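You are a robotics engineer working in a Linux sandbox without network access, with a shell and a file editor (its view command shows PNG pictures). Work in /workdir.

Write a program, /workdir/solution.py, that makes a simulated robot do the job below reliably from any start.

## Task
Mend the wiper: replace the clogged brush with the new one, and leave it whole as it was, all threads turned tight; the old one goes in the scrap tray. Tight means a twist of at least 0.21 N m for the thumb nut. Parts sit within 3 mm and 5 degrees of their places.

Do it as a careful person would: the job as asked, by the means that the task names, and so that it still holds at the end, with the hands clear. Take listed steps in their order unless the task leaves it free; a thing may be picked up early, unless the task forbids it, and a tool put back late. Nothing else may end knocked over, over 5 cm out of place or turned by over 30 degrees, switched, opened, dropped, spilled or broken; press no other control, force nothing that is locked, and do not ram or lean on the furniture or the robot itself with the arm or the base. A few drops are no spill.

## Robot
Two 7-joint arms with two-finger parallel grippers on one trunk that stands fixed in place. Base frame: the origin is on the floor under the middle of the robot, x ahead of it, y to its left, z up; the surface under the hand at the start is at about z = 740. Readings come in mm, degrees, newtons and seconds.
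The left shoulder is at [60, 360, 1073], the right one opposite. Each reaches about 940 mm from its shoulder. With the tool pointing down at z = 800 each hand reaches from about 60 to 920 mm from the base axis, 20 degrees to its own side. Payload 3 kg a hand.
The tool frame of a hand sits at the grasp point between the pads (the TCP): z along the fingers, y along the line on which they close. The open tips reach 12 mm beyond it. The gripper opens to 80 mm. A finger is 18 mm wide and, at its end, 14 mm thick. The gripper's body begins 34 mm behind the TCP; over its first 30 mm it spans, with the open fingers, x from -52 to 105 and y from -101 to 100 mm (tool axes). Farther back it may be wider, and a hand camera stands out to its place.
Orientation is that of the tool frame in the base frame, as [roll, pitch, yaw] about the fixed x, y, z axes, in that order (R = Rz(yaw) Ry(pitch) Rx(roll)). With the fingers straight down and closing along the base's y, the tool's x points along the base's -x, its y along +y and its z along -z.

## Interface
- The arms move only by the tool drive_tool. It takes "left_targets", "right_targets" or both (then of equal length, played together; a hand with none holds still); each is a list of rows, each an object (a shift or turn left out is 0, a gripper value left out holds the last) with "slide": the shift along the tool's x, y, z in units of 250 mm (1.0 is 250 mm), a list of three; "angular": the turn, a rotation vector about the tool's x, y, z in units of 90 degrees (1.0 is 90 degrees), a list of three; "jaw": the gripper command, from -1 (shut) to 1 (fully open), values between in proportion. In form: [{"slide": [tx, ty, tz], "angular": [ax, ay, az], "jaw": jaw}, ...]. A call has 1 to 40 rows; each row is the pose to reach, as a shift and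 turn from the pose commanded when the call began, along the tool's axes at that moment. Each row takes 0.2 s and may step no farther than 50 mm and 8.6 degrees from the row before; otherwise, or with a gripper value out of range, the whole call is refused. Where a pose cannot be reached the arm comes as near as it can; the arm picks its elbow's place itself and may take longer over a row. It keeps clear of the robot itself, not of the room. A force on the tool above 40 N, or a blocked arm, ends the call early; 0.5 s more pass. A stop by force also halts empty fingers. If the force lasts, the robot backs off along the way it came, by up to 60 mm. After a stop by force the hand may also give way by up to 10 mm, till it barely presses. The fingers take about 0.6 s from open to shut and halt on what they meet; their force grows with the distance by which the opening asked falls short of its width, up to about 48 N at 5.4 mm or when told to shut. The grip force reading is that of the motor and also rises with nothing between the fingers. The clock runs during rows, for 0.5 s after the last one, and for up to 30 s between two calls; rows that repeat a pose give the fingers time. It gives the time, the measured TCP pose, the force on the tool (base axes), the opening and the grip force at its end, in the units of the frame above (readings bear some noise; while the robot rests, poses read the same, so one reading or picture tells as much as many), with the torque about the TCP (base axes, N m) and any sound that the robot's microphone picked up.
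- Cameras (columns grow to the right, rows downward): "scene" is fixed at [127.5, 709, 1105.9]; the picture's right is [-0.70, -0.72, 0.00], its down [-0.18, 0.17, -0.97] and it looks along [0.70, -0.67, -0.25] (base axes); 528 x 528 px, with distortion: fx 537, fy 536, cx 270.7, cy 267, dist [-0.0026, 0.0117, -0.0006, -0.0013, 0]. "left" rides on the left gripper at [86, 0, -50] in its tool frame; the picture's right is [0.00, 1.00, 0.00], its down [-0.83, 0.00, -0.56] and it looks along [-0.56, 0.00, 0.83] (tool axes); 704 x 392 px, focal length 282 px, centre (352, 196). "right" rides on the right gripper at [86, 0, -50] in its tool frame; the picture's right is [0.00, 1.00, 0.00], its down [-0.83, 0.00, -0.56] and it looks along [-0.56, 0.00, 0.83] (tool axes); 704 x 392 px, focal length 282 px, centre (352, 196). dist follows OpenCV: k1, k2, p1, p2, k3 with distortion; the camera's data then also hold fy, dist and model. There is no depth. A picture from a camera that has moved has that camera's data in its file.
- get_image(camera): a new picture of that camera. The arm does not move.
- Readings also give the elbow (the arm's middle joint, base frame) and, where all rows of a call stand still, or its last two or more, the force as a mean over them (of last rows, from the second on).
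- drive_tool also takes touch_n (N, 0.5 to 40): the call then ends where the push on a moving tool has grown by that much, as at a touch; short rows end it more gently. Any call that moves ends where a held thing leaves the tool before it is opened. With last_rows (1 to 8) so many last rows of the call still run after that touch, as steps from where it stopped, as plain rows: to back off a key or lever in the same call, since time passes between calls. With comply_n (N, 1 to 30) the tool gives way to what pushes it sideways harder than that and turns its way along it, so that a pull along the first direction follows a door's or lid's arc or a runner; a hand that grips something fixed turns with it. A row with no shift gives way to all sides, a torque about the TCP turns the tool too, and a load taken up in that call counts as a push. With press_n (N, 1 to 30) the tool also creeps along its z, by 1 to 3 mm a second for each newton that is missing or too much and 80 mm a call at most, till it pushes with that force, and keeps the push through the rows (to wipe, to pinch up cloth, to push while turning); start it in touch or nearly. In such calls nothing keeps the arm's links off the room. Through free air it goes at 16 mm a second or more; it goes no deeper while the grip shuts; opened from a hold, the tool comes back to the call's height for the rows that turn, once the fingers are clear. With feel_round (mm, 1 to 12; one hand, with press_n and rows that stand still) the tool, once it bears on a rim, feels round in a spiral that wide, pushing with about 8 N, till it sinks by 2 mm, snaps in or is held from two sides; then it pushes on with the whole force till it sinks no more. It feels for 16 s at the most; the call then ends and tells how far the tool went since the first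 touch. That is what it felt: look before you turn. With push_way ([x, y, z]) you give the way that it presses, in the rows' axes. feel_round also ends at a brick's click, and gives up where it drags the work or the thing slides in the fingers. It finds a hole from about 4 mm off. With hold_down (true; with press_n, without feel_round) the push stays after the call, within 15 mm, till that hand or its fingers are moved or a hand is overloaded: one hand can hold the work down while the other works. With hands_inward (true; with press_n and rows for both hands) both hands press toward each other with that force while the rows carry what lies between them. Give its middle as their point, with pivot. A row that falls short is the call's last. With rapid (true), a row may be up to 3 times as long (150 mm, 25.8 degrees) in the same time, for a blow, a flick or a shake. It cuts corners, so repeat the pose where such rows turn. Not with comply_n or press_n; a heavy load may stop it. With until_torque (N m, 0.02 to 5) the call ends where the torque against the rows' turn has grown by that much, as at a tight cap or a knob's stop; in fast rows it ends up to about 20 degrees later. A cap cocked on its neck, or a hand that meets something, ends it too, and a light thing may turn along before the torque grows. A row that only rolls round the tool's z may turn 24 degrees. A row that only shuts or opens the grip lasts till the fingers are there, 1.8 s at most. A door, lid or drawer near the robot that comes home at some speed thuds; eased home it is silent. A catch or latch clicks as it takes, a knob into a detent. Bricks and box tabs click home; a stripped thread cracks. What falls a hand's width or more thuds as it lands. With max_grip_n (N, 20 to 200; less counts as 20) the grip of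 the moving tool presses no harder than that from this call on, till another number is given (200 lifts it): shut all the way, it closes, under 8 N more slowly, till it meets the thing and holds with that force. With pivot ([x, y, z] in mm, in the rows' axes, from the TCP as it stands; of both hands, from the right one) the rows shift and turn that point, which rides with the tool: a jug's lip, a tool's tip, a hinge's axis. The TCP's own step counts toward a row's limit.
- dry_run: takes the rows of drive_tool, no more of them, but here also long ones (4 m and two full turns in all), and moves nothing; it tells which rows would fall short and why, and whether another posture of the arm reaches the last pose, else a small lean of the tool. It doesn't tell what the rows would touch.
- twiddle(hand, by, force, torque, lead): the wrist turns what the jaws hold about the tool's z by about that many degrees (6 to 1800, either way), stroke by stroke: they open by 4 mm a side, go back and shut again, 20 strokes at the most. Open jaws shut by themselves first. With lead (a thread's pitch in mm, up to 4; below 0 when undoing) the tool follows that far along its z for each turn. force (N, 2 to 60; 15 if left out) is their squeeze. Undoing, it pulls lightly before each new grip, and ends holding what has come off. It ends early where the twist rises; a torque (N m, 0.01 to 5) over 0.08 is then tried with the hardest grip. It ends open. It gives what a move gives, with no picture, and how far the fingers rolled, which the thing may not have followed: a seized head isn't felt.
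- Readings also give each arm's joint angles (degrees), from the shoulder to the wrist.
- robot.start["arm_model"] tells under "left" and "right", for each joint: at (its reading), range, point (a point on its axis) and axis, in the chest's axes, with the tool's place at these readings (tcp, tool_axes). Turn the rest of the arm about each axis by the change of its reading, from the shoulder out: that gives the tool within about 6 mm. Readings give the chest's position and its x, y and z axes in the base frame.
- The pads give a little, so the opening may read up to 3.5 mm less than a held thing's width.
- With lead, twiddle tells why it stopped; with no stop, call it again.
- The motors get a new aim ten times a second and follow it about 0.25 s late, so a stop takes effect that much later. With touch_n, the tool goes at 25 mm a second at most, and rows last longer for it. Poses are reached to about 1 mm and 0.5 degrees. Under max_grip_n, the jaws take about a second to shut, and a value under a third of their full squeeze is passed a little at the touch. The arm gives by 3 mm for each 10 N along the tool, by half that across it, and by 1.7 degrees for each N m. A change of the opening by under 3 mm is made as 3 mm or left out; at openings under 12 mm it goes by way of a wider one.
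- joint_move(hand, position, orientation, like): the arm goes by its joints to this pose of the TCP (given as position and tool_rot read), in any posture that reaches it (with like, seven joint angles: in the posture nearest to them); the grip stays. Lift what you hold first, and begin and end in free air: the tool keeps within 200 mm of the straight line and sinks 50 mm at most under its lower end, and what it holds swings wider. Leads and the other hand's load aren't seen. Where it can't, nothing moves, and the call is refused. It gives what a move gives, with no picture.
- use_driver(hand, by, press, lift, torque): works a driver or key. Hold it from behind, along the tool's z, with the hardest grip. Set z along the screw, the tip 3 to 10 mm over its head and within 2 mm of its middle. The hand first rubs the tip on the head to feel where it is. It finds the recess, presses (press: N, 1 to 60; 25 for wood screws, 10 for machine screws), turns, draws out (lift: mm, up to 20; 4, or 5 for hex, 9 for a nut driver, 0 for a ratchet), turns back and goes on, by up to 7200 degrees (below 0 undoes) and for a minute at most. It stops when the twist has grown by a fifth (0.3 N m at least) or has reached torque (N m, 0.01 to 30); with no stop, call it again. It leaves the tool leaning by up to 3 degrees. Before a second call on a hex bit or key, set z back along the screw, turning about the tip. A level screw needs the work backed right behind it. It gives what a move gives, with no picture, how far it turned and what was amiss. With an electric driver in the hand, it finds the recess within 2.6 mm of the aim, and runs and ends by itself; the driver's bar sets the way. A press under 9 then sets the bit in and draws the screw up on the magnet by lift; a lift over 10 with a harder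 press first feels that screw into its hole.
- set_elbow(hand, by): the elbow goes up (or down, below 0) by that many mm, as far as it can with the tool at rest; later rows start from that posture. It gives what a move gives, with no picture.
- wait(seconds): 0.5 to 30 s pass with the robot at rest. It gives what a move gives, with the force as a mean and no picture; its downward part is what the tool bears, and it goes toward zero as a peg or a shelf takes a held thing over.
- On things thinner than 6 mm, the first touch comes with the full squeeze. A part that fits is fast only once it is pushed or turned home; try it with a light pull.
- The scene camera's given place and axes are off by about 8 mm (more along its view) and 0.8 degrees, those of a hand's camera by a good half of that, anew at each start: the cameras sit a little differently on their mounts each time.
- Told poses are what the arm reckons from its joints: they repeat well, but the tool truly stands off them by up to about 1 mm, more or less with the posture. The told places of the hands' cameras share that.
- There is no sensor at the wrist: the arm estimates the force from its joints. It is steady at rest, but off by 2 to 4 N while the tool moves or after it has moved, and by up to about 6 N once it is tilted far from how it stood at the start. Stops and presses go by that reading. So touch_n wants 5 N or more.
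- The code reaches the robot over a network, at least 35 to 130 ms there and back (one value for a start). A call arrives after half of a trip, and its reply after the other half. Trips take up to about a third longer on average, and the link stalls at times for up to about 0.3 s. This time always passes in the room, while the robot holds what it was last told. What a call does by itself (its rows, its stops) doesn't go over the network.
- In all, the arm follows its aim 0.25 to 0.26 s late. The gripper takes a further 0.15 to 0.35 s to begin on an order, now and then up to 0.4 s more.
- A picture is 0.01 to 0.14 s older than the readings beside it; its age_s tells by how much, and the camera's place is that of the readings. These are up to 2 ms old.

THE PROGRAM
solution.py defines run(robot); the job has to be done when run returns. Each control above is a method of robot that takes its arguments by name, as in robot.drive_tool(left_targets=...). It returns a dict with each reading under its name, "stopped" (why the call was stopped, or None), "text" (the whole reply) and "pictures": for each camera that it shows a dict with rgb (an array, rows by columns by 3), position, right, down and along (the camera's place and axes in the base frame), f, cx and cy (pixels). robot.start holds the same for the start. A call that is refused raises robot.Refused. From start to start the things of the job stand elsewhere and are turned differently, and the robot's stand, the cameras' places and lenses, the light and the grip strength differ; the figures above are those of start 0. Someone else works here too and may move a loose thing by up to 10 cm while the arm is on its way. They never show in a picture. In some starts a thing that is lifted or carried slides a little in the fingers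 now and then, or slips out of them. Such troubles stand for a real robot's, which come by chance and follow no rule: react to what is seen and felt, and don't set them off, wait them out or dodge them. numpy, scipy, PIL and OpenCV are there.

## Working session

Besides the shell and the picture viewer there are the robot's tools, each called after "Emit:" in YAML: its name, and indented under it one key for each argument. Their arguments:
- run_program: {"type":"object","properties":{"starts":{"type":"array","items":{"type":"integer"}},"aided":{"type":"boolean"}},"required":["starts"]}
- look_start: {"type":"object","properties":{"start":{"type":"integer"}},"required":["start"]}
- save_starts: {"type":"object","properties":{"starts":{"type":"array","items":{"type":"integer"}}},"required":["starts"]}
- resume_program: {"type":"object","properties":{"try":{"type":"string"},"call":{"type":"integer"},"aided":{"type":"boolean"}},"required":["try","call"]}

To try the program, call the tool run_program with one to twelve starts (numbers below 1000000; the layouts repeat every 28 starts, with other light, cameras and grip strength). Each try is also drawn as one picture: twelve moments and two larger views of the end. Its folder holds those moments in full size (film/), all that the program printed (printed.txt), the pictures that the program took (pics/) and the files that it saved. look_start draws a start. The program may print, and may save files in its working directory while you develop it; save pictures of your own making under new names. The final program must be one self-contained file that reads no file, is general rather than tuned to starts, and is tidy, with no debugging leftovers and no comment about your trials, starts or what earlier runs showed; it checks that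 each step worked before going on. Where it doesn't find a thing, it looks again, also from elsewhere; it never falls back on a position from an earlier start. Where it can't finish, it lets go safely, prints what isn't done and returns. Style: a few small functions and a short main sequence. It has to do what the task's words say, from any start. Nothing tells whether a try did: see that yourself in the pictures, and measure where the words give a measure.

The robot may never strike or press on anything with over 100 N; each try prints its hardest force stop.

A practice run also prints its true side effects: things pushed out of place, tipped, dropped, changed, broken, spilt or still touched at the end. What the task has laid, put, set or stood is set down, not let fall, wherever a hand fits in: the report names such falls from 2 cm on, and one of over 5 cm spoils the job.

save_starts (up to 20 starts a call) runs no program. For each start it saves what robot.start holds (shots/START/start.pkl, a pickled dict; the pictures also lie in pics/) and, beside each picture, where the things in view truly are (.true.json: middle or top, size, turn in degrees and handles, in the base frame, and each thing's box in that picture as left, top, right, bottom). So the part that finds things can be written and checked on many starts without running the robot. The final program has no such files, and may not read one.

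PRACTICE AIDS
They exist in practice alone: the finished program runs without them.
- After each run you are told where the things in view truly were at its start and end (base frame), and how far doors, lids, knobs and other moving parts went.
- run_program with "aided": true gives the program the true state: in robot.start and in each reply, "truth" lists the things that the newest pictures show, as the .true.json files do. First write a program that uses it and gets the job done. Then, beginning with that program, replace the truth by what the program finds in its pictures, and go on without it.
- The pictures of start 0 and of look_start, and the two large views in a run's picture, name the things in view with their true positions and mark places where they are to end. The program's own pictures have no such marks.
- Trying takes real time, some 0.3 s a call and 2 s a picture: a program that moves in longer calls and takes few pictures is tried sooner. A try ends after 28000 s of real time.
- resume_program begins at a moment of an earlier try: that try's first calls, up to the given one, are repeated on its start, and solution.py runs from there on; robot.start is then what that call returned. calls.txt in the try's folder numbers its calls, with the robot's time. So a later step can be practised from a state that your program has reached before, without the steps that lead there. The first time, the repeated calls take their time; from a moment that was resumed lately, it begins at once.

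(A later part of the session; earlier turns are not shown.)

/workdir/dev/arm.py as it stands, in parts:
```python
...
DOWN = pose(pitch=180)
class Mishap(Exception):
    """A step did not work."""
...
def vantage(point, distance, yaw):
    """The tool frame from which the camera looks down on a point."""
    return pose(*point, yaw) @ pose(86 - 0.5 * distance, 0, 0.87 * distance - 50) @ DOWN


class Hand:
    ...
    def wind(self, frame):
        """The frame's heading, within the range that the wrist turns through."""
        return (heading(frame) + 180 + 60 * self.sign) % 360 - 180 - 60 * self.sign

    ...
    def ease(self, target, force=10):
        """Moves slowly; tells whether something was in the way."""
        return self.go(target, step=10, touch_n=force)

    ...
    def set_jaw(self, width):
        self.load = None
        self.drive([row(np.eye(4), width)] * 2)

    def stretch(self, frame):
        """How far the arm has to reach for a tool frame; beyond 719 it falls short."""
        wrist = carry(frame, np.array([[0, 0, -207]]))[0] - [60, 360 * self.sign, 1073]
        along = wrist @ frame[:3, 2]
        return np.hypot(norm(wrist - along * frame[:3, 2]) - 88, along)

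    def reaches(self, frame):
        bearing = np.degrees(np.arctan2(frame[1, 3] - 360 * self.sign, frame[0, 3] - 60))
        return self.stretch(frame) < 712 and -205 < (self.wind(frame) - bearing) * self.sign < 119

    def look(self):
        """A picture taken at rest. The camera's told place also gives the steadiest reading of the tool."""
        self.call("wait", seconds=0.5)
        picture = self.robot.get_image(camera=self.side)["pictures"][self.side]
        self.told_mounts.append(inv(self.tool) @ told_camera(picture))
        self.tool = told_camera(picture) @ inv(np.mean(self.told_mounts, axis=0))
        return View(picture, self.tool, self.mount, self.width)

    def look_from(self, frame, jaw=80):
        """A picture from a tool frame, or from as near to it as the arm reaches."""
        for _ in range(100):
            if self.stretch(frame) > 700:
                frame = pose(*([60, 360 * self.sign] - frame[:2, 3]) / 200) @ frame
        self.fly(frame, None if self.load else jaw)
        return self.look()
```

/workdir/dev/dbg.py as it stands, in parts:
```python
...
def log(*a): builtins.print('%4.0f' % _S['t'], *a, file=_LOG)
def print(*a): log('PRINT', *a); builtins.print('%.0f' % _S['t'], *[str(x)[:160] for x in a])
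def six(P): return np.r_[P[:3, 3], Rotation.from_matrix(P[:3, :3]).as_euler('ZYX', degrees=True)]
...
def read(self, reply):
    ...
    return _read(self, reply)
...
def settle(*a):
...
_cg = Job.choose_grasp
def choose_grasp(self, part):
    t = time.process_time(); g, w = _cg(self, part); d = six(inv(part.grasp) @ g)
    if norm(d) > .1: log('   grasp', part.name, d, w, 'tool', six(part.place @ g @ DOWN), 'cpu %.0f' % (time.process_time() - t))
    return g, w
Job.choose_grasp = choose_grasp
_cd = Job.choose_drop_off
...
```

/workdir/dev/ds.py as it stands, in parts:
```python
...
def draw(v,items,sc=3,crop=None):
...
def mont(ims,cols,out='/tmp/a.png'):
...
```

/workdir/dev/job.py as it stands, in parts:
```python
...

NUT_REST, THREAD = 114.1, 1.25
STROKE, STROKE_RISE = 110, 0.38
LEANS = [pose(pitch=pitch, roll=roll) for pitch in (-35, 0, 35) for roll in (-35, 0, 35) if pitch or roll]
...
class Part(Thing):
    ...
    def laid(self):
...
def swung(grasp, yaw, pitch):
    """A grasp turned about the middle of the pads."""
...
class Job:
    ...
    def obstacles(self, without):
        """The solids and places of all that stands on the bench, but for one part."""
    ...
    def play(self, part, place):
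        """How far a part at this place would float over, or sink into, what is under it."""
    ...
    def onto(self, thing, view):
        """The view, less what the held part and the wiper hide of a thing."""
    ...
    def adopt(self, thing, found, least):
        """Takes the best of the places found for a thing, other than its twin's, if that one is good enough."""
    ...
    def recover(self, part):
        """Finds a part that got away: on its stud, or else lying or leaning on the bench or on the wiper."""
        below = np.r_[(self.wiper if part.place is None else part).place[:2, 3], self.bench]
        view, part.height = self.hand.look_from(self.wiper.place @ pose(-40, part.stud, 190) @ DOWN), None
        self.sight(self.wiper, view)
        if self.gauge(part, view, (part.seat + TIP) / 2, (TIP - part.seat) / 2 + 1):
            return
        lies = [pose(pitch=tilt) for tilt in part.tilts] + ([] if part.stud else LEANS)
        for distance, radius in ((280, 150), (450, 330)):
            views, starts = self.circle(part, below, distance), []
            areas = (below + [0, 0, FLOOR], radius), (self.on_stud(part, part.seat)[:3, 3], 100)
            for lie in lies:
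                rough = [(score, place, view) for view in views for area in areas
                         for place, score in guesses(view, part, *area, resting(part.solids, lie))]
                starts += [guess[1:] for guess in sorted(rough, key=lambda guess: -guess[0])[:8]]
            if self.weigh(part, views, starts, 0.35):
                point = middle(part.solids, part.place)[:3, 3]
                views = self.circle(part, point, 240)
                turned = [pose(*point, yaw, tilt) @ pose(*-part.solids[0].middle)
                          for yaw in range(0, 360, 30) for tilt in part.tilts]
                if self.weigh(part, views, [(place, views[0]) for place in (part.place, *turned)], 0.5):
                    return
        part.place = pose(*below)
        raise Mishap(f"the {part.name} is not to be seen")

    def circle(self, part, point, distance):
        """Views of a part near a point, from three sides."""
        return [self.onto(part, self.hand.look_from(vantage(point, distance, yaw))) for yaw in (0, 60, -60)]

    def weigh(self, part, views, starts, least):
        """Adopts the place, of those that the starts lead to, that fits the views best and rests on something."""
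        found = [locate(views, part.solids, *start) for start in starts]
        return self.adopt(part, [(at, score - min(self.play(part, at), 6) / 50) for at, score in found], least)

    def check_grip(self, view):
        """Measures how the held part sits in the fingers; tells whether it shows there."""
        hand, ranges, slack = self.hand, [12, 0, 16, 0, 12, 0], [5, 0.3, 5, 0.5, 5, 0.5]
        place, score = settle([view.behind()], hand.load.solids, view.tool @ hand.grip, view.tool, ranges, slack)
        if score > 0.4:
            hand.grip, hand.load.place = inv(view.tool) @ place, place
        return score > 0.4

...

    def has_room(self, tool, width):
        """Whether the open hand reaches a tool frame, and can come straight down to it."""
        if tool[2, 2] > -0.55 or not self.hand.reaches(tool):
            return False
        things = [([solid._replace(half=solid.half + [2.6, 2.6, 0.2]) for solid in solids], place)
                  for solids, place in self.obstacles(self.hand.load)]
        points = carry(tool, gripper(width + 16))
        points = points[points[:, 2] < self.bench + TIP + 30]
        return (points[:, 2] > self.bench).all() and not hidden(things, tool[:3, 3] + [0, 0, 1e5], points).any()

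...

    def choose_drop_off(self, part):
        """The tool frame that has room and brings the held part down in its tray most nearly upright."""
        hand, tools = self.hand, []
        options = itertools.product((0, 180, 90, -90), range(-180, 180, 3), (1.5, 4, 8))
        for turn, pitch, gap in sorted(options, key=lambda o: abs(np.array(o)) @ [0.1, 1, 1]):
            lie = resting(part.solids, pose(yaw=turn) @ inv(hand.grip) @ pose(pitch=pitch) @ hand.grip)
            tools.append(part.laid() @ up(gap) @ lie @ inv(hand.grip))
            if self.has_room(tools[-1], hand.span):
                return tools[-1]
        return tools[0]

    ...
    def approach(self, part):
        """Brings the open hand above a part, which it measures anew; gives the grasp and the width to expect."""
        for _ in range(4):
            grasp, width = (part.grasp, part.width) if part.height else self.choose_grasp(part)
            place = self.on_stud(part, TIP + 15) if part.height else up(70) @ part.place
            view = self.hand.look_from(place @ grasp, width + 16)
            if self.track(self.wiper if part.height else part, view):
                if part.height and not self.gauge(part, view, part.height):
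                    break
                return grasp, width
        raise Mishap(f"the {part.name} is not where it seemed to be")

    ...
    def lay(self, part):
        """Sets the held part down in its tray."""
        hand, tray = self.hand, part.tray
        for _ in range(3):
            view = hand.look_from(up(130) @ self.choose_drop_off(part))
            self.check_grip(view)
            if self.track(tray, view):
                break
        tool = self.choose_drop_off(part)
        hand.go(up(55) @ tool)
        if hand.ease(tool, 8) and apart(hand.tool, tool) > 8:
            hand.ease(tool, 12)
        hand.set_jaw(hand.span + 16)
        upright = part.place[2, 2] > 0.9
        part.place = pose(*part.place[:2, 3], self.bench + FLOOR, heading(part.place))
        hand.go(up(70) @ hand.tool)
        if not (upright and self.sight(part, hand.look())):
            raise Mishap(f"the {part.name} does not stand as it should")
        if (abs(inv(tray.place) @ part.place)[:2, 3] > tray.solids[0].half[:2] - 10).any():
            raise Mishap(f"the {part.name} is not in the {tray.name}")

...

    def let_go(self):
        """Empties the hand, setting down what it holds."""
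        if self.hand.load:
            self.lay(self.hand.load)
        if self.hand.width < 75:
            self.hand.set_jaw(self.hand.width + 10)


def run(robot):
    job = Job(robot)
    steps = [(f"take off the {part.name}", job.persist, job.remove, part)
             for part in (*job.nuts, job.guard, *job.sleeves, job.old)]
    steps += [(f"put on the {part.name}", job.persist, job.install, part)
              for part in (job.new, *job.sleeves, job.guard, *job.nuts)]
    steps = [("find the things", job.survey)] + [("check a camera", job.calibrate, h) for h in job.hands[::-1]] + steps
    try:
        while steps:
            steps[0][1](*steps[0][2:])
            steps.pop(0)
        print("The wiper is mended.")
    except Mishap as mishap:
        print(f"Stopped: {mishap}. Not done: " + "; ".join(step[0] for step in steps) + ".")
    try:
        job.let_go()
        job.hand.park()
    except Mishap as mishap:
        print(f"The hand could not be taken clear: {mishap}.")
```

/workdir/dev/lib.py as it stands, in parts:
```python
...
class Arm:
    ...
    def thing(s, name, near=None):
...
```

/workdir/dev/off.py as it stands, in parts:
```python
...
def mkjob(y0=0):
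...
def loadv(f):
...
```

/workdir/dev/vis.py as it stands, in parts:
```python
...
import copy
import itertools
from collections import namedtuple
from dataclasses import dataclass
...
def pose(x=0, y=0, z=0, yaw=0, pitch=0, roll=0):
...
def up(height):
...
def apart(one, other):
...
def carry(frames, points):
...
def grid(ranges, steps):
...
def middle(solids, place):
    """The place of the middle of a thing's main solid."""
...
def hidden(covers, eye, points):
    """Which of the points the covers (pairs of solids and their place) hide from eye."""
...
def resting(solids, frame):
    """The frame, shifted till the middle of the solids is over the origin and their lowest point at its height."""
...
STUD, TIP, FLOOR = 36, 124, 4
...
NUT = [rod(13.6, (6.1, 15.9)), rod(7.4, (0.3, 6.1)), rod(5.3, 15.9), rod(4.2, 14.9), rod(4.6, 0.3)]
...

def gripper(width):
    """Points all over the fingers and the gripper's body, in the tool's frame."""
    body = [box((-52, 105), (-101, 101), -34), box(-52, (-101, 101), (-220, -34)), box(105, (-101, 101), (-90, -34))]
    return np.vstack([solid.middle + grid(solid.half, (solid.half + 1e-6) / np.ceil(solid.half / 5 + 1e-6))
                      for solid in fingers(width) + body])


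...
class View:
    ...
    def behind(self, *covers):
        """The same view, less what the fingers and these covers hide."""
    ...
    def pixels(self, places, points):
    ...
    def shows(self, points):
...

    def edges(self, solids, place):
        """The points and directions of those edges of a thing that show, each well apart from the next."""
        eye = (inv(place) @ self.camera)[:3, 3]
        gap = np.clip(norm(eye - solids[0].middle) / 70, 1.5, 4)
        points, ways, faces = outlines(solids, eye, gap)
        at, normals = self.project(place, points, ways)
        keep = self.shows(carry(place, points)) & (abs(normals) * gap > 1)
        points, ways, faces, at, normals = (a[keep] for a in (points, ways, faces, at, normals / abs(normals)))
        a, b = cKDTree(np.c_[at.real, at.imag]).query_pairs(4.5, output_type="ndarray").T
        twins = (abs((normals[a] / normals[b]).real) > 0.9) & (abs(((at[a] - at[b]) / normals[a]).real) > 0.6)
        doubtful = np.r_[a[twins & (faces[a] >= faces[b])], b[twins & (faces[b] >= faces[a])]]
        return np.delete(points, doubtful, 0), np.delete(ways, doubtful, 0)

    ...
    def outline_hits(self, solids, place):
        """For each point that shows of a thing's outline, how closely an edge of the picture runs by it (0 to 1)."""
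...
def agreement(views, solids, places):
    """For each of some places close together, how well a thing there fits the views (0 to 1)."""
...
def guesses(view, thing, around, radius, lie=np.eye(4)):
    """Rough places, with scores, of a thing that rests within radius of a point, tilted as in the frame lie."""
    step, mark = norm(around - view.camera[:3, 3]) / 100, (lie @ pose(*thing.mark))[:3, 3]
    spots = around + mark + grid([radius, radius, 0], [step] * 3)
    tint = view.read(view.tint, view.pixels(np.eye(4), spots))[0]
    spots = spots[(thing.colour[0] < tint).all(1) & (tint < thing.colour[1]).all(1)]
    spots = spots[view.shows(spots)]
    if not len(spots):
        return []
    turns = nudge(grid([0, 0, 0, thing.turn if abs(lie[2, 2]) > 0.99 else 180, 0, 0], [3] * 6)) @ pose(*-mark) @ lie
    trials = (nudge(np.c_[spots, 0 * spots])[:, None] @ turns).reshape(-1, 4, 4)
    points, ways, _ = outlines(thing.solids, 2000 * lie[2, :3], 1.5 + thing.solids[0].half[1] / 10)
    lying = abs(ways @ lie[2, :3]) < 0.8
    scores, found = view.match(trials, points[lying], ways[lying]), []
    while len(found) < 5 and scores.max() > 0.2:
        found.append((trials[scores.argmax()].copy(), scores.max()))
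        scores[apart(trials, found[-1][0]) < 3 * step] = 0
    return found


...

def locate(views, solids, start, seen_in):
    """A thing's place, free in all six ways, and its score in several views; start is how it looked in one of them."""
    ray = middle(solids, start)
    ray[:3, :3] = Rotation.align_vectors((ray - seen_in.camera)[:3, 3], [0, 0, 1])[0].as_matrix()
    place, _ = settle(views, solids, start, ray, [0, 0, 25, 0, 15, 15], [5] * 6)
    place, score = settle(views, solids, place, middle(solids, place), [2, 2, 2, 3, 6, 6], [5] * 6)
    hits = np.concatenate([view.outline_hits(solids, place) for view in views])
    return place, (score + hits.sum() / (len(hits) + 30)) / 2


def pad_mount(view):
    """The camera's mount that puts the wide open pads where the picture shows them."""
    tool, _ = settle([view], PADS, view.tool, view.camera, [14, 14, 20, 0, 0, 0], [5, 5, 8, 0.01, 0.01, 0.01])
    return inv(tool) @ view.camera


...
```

```bash
cd /workdir/dev; export OMP_NUM_THREADS=1 OPENBLAS_NUM_THREADS=1; cat > t37.py <<'E'
from off import *
import ds
def V(run,k): return loadv(glob.glob('/workdir/runs/%s/p%03d_*'%(run,k))[0]).behind()
ims=[]
for run,k in (('019_start43',201),('019_start43',223),('019_start46',330)):
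    vs=[V(run,i) for i in (k-2,k-1,k)]
    c=[[t['centre'] for t in v.truth if t['name']=='thumb nut' and t['centre'][0]<700 and t['centre'][1]<230] for v in vs];print(c)
    p=np.array(c[0][0],float)
    f=[locate(vs,NUT,pose(*p,yaw,tilt)@pose(z=-8),vs[0]) for yaw in range(0,360,30) for tilt in (45,90,135)];f.sort(key=lambda f:-f[1])
    for P,s in f[:2]: print('  ',middle(NUT,P)[:3,3],P[:3,2],'%.2f'%s,[round(float(agreement([v],NUT,P[None])[0]),2) for v in vs],[round(float(v.outline_hits(NUT,P).mean()),2) for v in vs])
    ims+=[ds.draw(v,[(NUT,f[0][0])],5) for v in vs]
ds.mont(ims,5)
E
python t37.py
```

```text
[[[604.0, 140.0, 758.0]], [[604.0, 140.0, 758.0]], [[604.0, 140.0, 758.0]]]
   [606.31 141.04 756.68] [ 1.   -0.01 -0.02] 0.52 [0.64, 0.45, 0.53] [0.61, 0.5, 0.51]
   [606.27 141.12 756.96] [ 1.   -0.   -0.01] 0.51 [0.65, 0.47, 0.45] [0.61, 0.48, 0.5]
[[[603.0, 140.0, 755.0]], [[603.0, 140.0, 755.0]], [[603.0, 140.0, 755.0]]]
   [604.52 141.33 756.41] [0.75 0.01 0.66] 0.51 [0.39, 0.45, 0.57] [0.54, 0.62, 0.62]
   [604.56 141.37 756.34] [0.75 0.01 0.66] 0.50 [0.38, 0.46, 0.54] [0.54, 0.62, 0.62]
[[[654.0, 210.0, 758.0]], [[654.0, 210.0, 758.0]], [[654.0, 210.0, 758.0]]]
   [657.8  209.86 756.88] [ 0.96 -0.29 -0.01] 0.57 [0.58, 0.64, 0.51] [0.66, 0.61, 0.54]
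   [657.88 209.94 756.81] [ 0.96 -0.29 -0.  ] 0.55 [0.57, 0.59, 0.48] [0.66, 0.62, 0.52]
```

View /tmp/a.png

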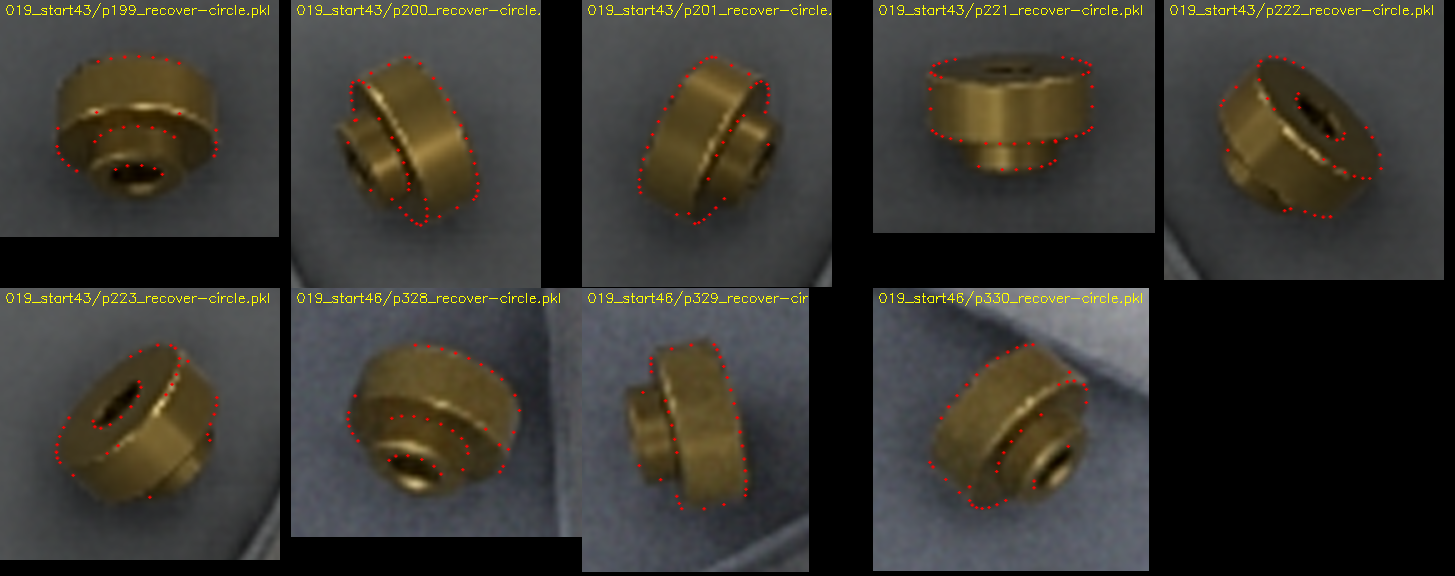

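```bash
cd /workdir/dev; python - <<'E'
def sub(f,a,b):
    s=open(f).read(); assert s.count(a)==1,(f,a,s.count(a)); open(f,'w').write(s.replace(a,b))
def cut(f,a,b,new):
    s=open(f).read();i=s.index(a);j=s.index(b,i);open(f,'w').write(s[:i]+new+s[j:])
sub('vis.py','''    def edges(self, solids, place):''','''    def shows_colour(self, colour, points):
        tint = self.read(self.tint, self.pixels(np.eye(4), points))[0]
        result = (colour[0] < tint).all(1) & (tint < colour[1]).all(1)
        result[result] = self.shows(points[result])
        return result

    def edges(self, solids, place):''')
sub('vis.py','''    tint = view.read(view.tint, view.pixels(np.eye(4), spots))[0]
    spots = spots[(thing.colour[0] < tint).all(1) & (tint < thing.colour[1]).all(1)]
    spots = spots[view.shows(spots)]
''','''    spots = spots[view.shows_colour(thing.colour, spots)]
''')
cut('vis.py','def locate(','def pad_mount','''def locate(views, thing, start, seen_in):
    """A thing's place, free in all six ways, and its score in several views; start is how it looked in one of them."""
    solids, ray = thing.solids, middle(thing.solids, start)
    ray[:3, :3] = Rotation.align_vectors((ray - seen_in.camera)[:3, 3], [0, 0, 1])[0].as_matrix()
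    place, _ = settle(views, solids, start, ray, [0, 0, 25, 0, 15, 15], [5] * 6)
    place, score = settle(views, solids, place, middle(solids, place), [2, 2, 2, 3, 6, 6], [5] * 6)
    hits = np.concatenate([view.outline_hits(solids, place) for view in views])
    patch, core = carry(place, thing.mark + grid([4, 4, 0], [4] * 3)), carry(place, solids[0].middle)
    witnesses = sum(view.shows(core)[0] and view.shows_colour(thing.colour, patch).mean() > 0.3 for view in views)
    return place, (score + hits.sum() / (len(hits) + 30)) * min(witnesses, 2) / 4


''')
cut('job.py','''        lies = [pose(pitch=tilt)''','''    def check_grip''','''        for distance, radius in ((280, 150), (450, 330)):
            found = self.scan(part, below, distance, radius)
            for _ in range(2):
                if self.adopt(part, found, 0.35):
                    point = middle(part.solids, part.place)
                    if self.adopt(part, self.scan(part, point[:3, 3], 240, 40), 0.42):
                        return
                    found = [(place, score) for place, score in found if apart(place, point) > 30]
        part.place = pose(*below)
        raise Mishap(f"the {part.name} is not to be seen")

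    def scan(self, part, point, distance, radius):
        """Looks at a point from three sides; gives places, with scores, at which the part may lie or lean there."""
        views = [self.onto(part, self.hand.look_from(vantage(point, distance, yaw))) for yaw in (0, 60, -60)]
        levels = [np.r_[point[:2], self.bench + height] for height in (FLOOR, part.seat)]
        found = []
        for lie in [pose(pitch=tilt) for tilt in part.tilts] + ([] if part.stud else LEANS):
            rough = [(score, place, view) for view in views for level in levels
                     for place, score in guesses(view, part, level, radius, resting(part.solids, lie))]
            found += [locate(views, part, *guess[1:]) for guess in sorted(rough, key=lambda guess: -guess[0])[:8]]
        if found and part.stud:
            core = carry(max(found, key=lambda pair: pair[1])[0], part.solids[0].middle)[0]
            found += [locate(views, part, pose(*core, yaw, tilt) @ pose(*-part.solids[0].middle), views[0])
                      for yaw in range(0, 360, 30) for tilt in part.tilts]
        return [(place, score - min(self.play(part, place), 6) / 50) for place, score in found]

''')
cut('job.py','    def has_room(','    def choose_drop_off','''    def has_room(self, part, tool, width, gap):
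        """Whether the hand, open by a gap each side, can come straight down to a tool frame and shut on the part."""
        if not self.hand.reaches(tool):
            return False
        things = [([solid._replace(half=solid.half + [gap / 3, gap / 3, 0.2]) for solid in solids], place)
                  for solids, place in self.obstacles(part)]
        wide, shut = carry(tool, gripper(width + 2 * gap)), carry(tool, gripper(width))
        points, sky = np.vstack([wide, shut]), tool[:3, 3] + [0, 0, 1e5]
        points = points[points[:, 2] < self.bench + TIP + 30]
        return (points[:, 2] > self.bench).all() and not hidden(things, sky, points).any() and (
            part is self.hand.load or not hidden([(part.solids, part.place)], sky, wide).any())

    def choose_grasp(self, part):
        """The grasp of a loose part that has room and is most like the usual one, with the width and gap there."""
        holds = [(part.grasp, part.width), *part.other_holds]
        spins = range(-180, 180, 15) if part.stud else [0]
        options = itertools.product(range(len(holds)), spins, (0, 180), range(-45, 181, 5), (0, 1, 2, 4, 7), (0, 4))
        for hold, spin, flip, pitch, lift, less in sorted(options, key=lambda o: np.abs(o) @ [30, 0.02, 0.1, 1, 3, 3]):
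            (grasp, width), place = holds[hold], part.place @ pose(yaw=spin)
            tool = up(lift) @ place @ swung(grasp, flip, pitch)
            if self.has_room(part, tool, width, GAP - less):
                part.place = place
                return inv(place) @ tool, width, GAP - less
        raise Mishap(f"there is no room for the fingers at the {part.name}")

''')
sub('job.py','self.has_room(tools[-1], hand.span)','self.has_room(part, tools[-1], hand.span, GAP)')
sub('job.py','''            grasp, width = (part.grasp, part.width) if part.height else self.choose_grasp(part)''','''            grasp, width, gap = (part.grasp, part.width, GAP) if part.height else self.choose_grasp(part)''')
sub('job.py','look_from(place @ grasp, width + 16)','look_from(place @ grasp, width + 2 * gap)')
s=open('job.py').read().replace('width + 16','width + 2 * GAP').replace('span + 16','span + 2 * GAP');open('job.py','w').write(s)
sub('job.py','NUT_REST, THREAD = 114.1, 1.25','GAP, NUT_REST, THREAD = 8, 114.1, 1.25')
cut('job.py','    def let_go(','def run(','''    def let_go(self):
        """Empties the hand: what it holds goes in its tray or, failing that, is lowered onto what is under it."""
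        hand = self.hand
        try:
            if hand.load:
                self.lay(hand.load)
        finally:
            if hand.load:
                hand.ease(up(self.bench - hand.tool[2, 3]) @ hand.tool, 8)
            if hand.width < 75:
                hand.set_jaw(hand.width + 10)


''')
cut('job.py','''    try:
        job.let_go()''','the_end' if 0 else '''clear: {mishap}.")''','''    for step in (job.let_go, job.hand.park):
        try:
            step()
        except Mishap as mishap:
            print(f"Trouble while taking the hand ''')
cut('arm.py','    def reaches(','    def look(self)','''    def reaches(self, frame):
        """Whether a tool frame is within reach, with the wrist neither wound nor bent too far."""
        away = complex(frame[0, 3] - 60, frame[1, 3] - 360 * self.sign)
        outward = (complex(*frame[:2, 2]) * abs(away) / away).real
        wound = (self.wind(frame) - np.angle(away, deg=True)) * self.sign
        return frame[2, 2] < -0.55 and outward > -0.4 and -205 < wound < 119 and self.stretch(frame) < 712

''')
sub('vis.py','''def gripper(width):''','''@functools.cache
def gripper(width):''')
sub('vis.py','import itertools\n','import functools\nimport itertools\n')
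sub('dbg.py','''g, w = _cg(self, part); d''','''g, w, gap = _cg(self, part); d''')
sub('dbg.py','''    if norm(d) > .1: log('   grasp', part.name, d, w,''','''    if norm(d) > .1 or gap < 8: log('   grasp', part.name, d, w, gap,''')
sub('dbg.py','    return g, w\n','    return g, w, gap\n')
E
tail -22 job.py; cat > t38.py <<'E'
from off import *
def test(y0,name,P,setup,hand=0):
    j=mkjob(y0);j.hand=h=j.hands[hand]
    part=dict(n0=j.nuts[0],n1=j.nuts[1],s0=j.sleeves[0],s1=j.sleeves[1],old=j.old,new=j.new,g=j.guard)[name];part.height=None;setup(j);part.place=P(j,part);t=time.time()
    try: g,w,gap=j.choose_grasp(part)
    except Mishap as m: print(name,m,'%.0f'%(time.time()-t));return
    h.load,h.grip,h.span=part,inv(g),w;T=j.choose_drop_off(part)
    print(name,'tilt %.0f'%np.degrees(np.arccos(part.place[2,2])),'pick',six(part.place@g@DOWN)[2:].round(),w,gap,'lay',six(T@DOWN)[2:].round(),'tilt %.0f'%np.degrees(np.arccos(min(1,(T@h.grip)[2,2]))),'cpu %.1f'%(time.time()-t))
def off(j,*ps):
    for p in ps: p.height=None;p.place=p.laid()
def s43(j): j.trays[2].place=pose(824,170,740,5);j.new.place=pose(838,171,744,8)
test(-50,'n0',lambda j,p:pose(757,112,744,-153,46),s43)
def s46(j): off(j,*j.nuts,j.guard);j.sleeves[0].height=None;j.sleeves[0].place=pose(697,287,744)
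test(50,'s1',lambda j,p:pose(669,273,756,40,89),s46)
test(0,'n0',lambda j,p:pose(706,249,760,0,180),lambda j:0)
test(0,'n0',lambda j,p:pose(707,153,744),lambda j:0)
for tilt in (45,90,180):
  for yaw in (0,90,180,-90):
    test(-50,'n1',lambda j,p:p.laid()@pose(yaw=yaw)@resting(p.solids,pose(pitch=tilt)),lambda j:0,1)
for y0 in (-100,100):
  for n in ('n0','n1','s0','s1','g'): test(y0,n,lambda j,p:p.laid(),lambda j:off(j,*j.nuts,*j.sleeves,j.guard))
E
export OMP_NUM_THREADS=1 OPENBLAS_NUM_THREADS=1; timeout 570 python t38.py
```

```text
                hand.set_jaw(hand.width + 10)


def run(robot):
    job = Job(robot)
    steps = [(f"take off the {part.name}", job.persist, job.remove, part)
             for part in (*job.nuts, job.guard, *job.sleeves, job.old)]
    steps += [(f"put on the {part.name}", job.persist, job.install, part)
              for part in (job.new, *job.sleeves, job.guard, *job.nuts)]
    steps = [("find the things", job.survey)] + [("check a camera", job.calibrate, h) for h in job.hands[::-1]] + steps
    try:
        while steps:
            steps[0][1](*steps[0][2:])
            steps.pop(0)
        print("The wiper is mended.")
    except Mishap as mishap:
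        print(f"Stopped: {mishap}. Not done: " + "; ".join(step[0] for step in steps) + ".")
    for step in (job.let_go, job.hand.park):
        try:
            step()
        except Mishap as mishap:
            print(f"Trouble while taking the hand clear: {mishap}.")
n0 there is no room for the fingers at the thumb nut 70
s1 there is no room for the fingers at the spacer sleeve 81
n0 tilt 180 pick [761.   0. -25.   0.] 27 8 lay [769.  90.  47.  -0.] tilt 108 cpu 21.0
n0 tilt 0 pick [758. -90.  -0.   0.] 27 4 lay [760.   0.  -0.   0.] tilt 0 cpu 39.8
n1 tilt 45 pick [761.   0.  15.   0.] 27 8 lay [762.   0. -27.   0.] tilt 3 cpu 0.7
n1 tilt 45 pick [761.  90.  20.   0.] 27 4 lay [762.  -0. -25.  -0.] tilt 0 cpu 2.4
n1 tilt 45 pick [761. 180.  45.   0.] 27 8 lay [760.   0.  -0.   0.] tilt 0 cpu 0.7
n1 tilt 45 pick [761.  90. -20.  -0.] 27 4 lay [761.  -0.  16.  -0.] tilt 9 cpu 5.3
n1 tilt 90 pick [763. 180. -15.  -0.] 27 8 lay [762. 180.  51.   0.] tilt 24 cpu 1.5
n1 there is no room for the fingers at the thumb nut 1
n1 tilt 90 pick [761. 180.  50.   0.] 27 8 lay [760.   0. -28.   0.] tilt 12 cpu 0.7
n1 tilt 90 pick [763.  90. -20.  -0.] 27 4 lay [762. 180.  52.   0.] tilt 18 cpu 5.4
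n1 tilt 180 pick [761.   0. -25.   0.] 27 8 lay [767. 180.  56.   0.] tilt 99 cpu 18.3
n1 tilt 180 pick [761.  15. -25.   0.] 27 8 lay [767. 180.  56.   0.] tilt 99 cpu 24.7
n1 tilt 180 pick [761. -15. -25.  -0.] 27 8 lay [767. 180.  56.   0.] tilt 99 cpu 35.7
n1 tilt 180 pick [761. -15. -25.  -0.] 27 8 lay [767. 180.  56.   0.] tilt 99 cpu 38.6
n0 tilt 0 pick [758.   0.  -0.   0.] 27 8 lay [760.   0.  -0.   0.] tilt 0 cpu 0.5
n1 tilt 0 pick [758.   0.  -0.   0.] 27 8 lay [760.   0.  -0.   0.] tilt 0 cpu 0.5
s0 tilt 0 pick [760.   0.  -0.   0.] 23.2 8 lay [761.   0.  -0.   0.] tilt 0 cpu 0.7
s1 tilt 0 pick [760.   0.  -0.   0.] 23.2 8 lay [761.   0.  -0.   0.] tilt 0 cpu 0.5
g tilt 0 pick [765.  90.  12.   0.] 4.5 8 lay [766.  90.  12.  -0.] tilt 0 cpu 0.4
n0 tilt 0 pick [758.   0.  -0.   0.] 27 8 lay [760.   0.  -0.   0.] tilt 0 cpu 0.6
n1 tilt 0 pick [758.   0.  -0.   0.] 27 8 lay [760.   0.  -0.   0.] tilt 0 cpu 0.5
s0 tilt 0 pick [760.   0.  -0.   0.] 23.2 8 lay [761.   0.  -0.   0.] tilt 0 cpu 0.4
s1 tilt 0 pick [760.   0.  -0.   0.] 23.2 8 lay [761.   0.  -0.   0.] tilt 0 cpu 0.4
g tilt 0 pick [765.  90.  12.   0.] 4.5 8 lay [766.  90.  12.  -0.] tilt 0 cpu 0.4
```

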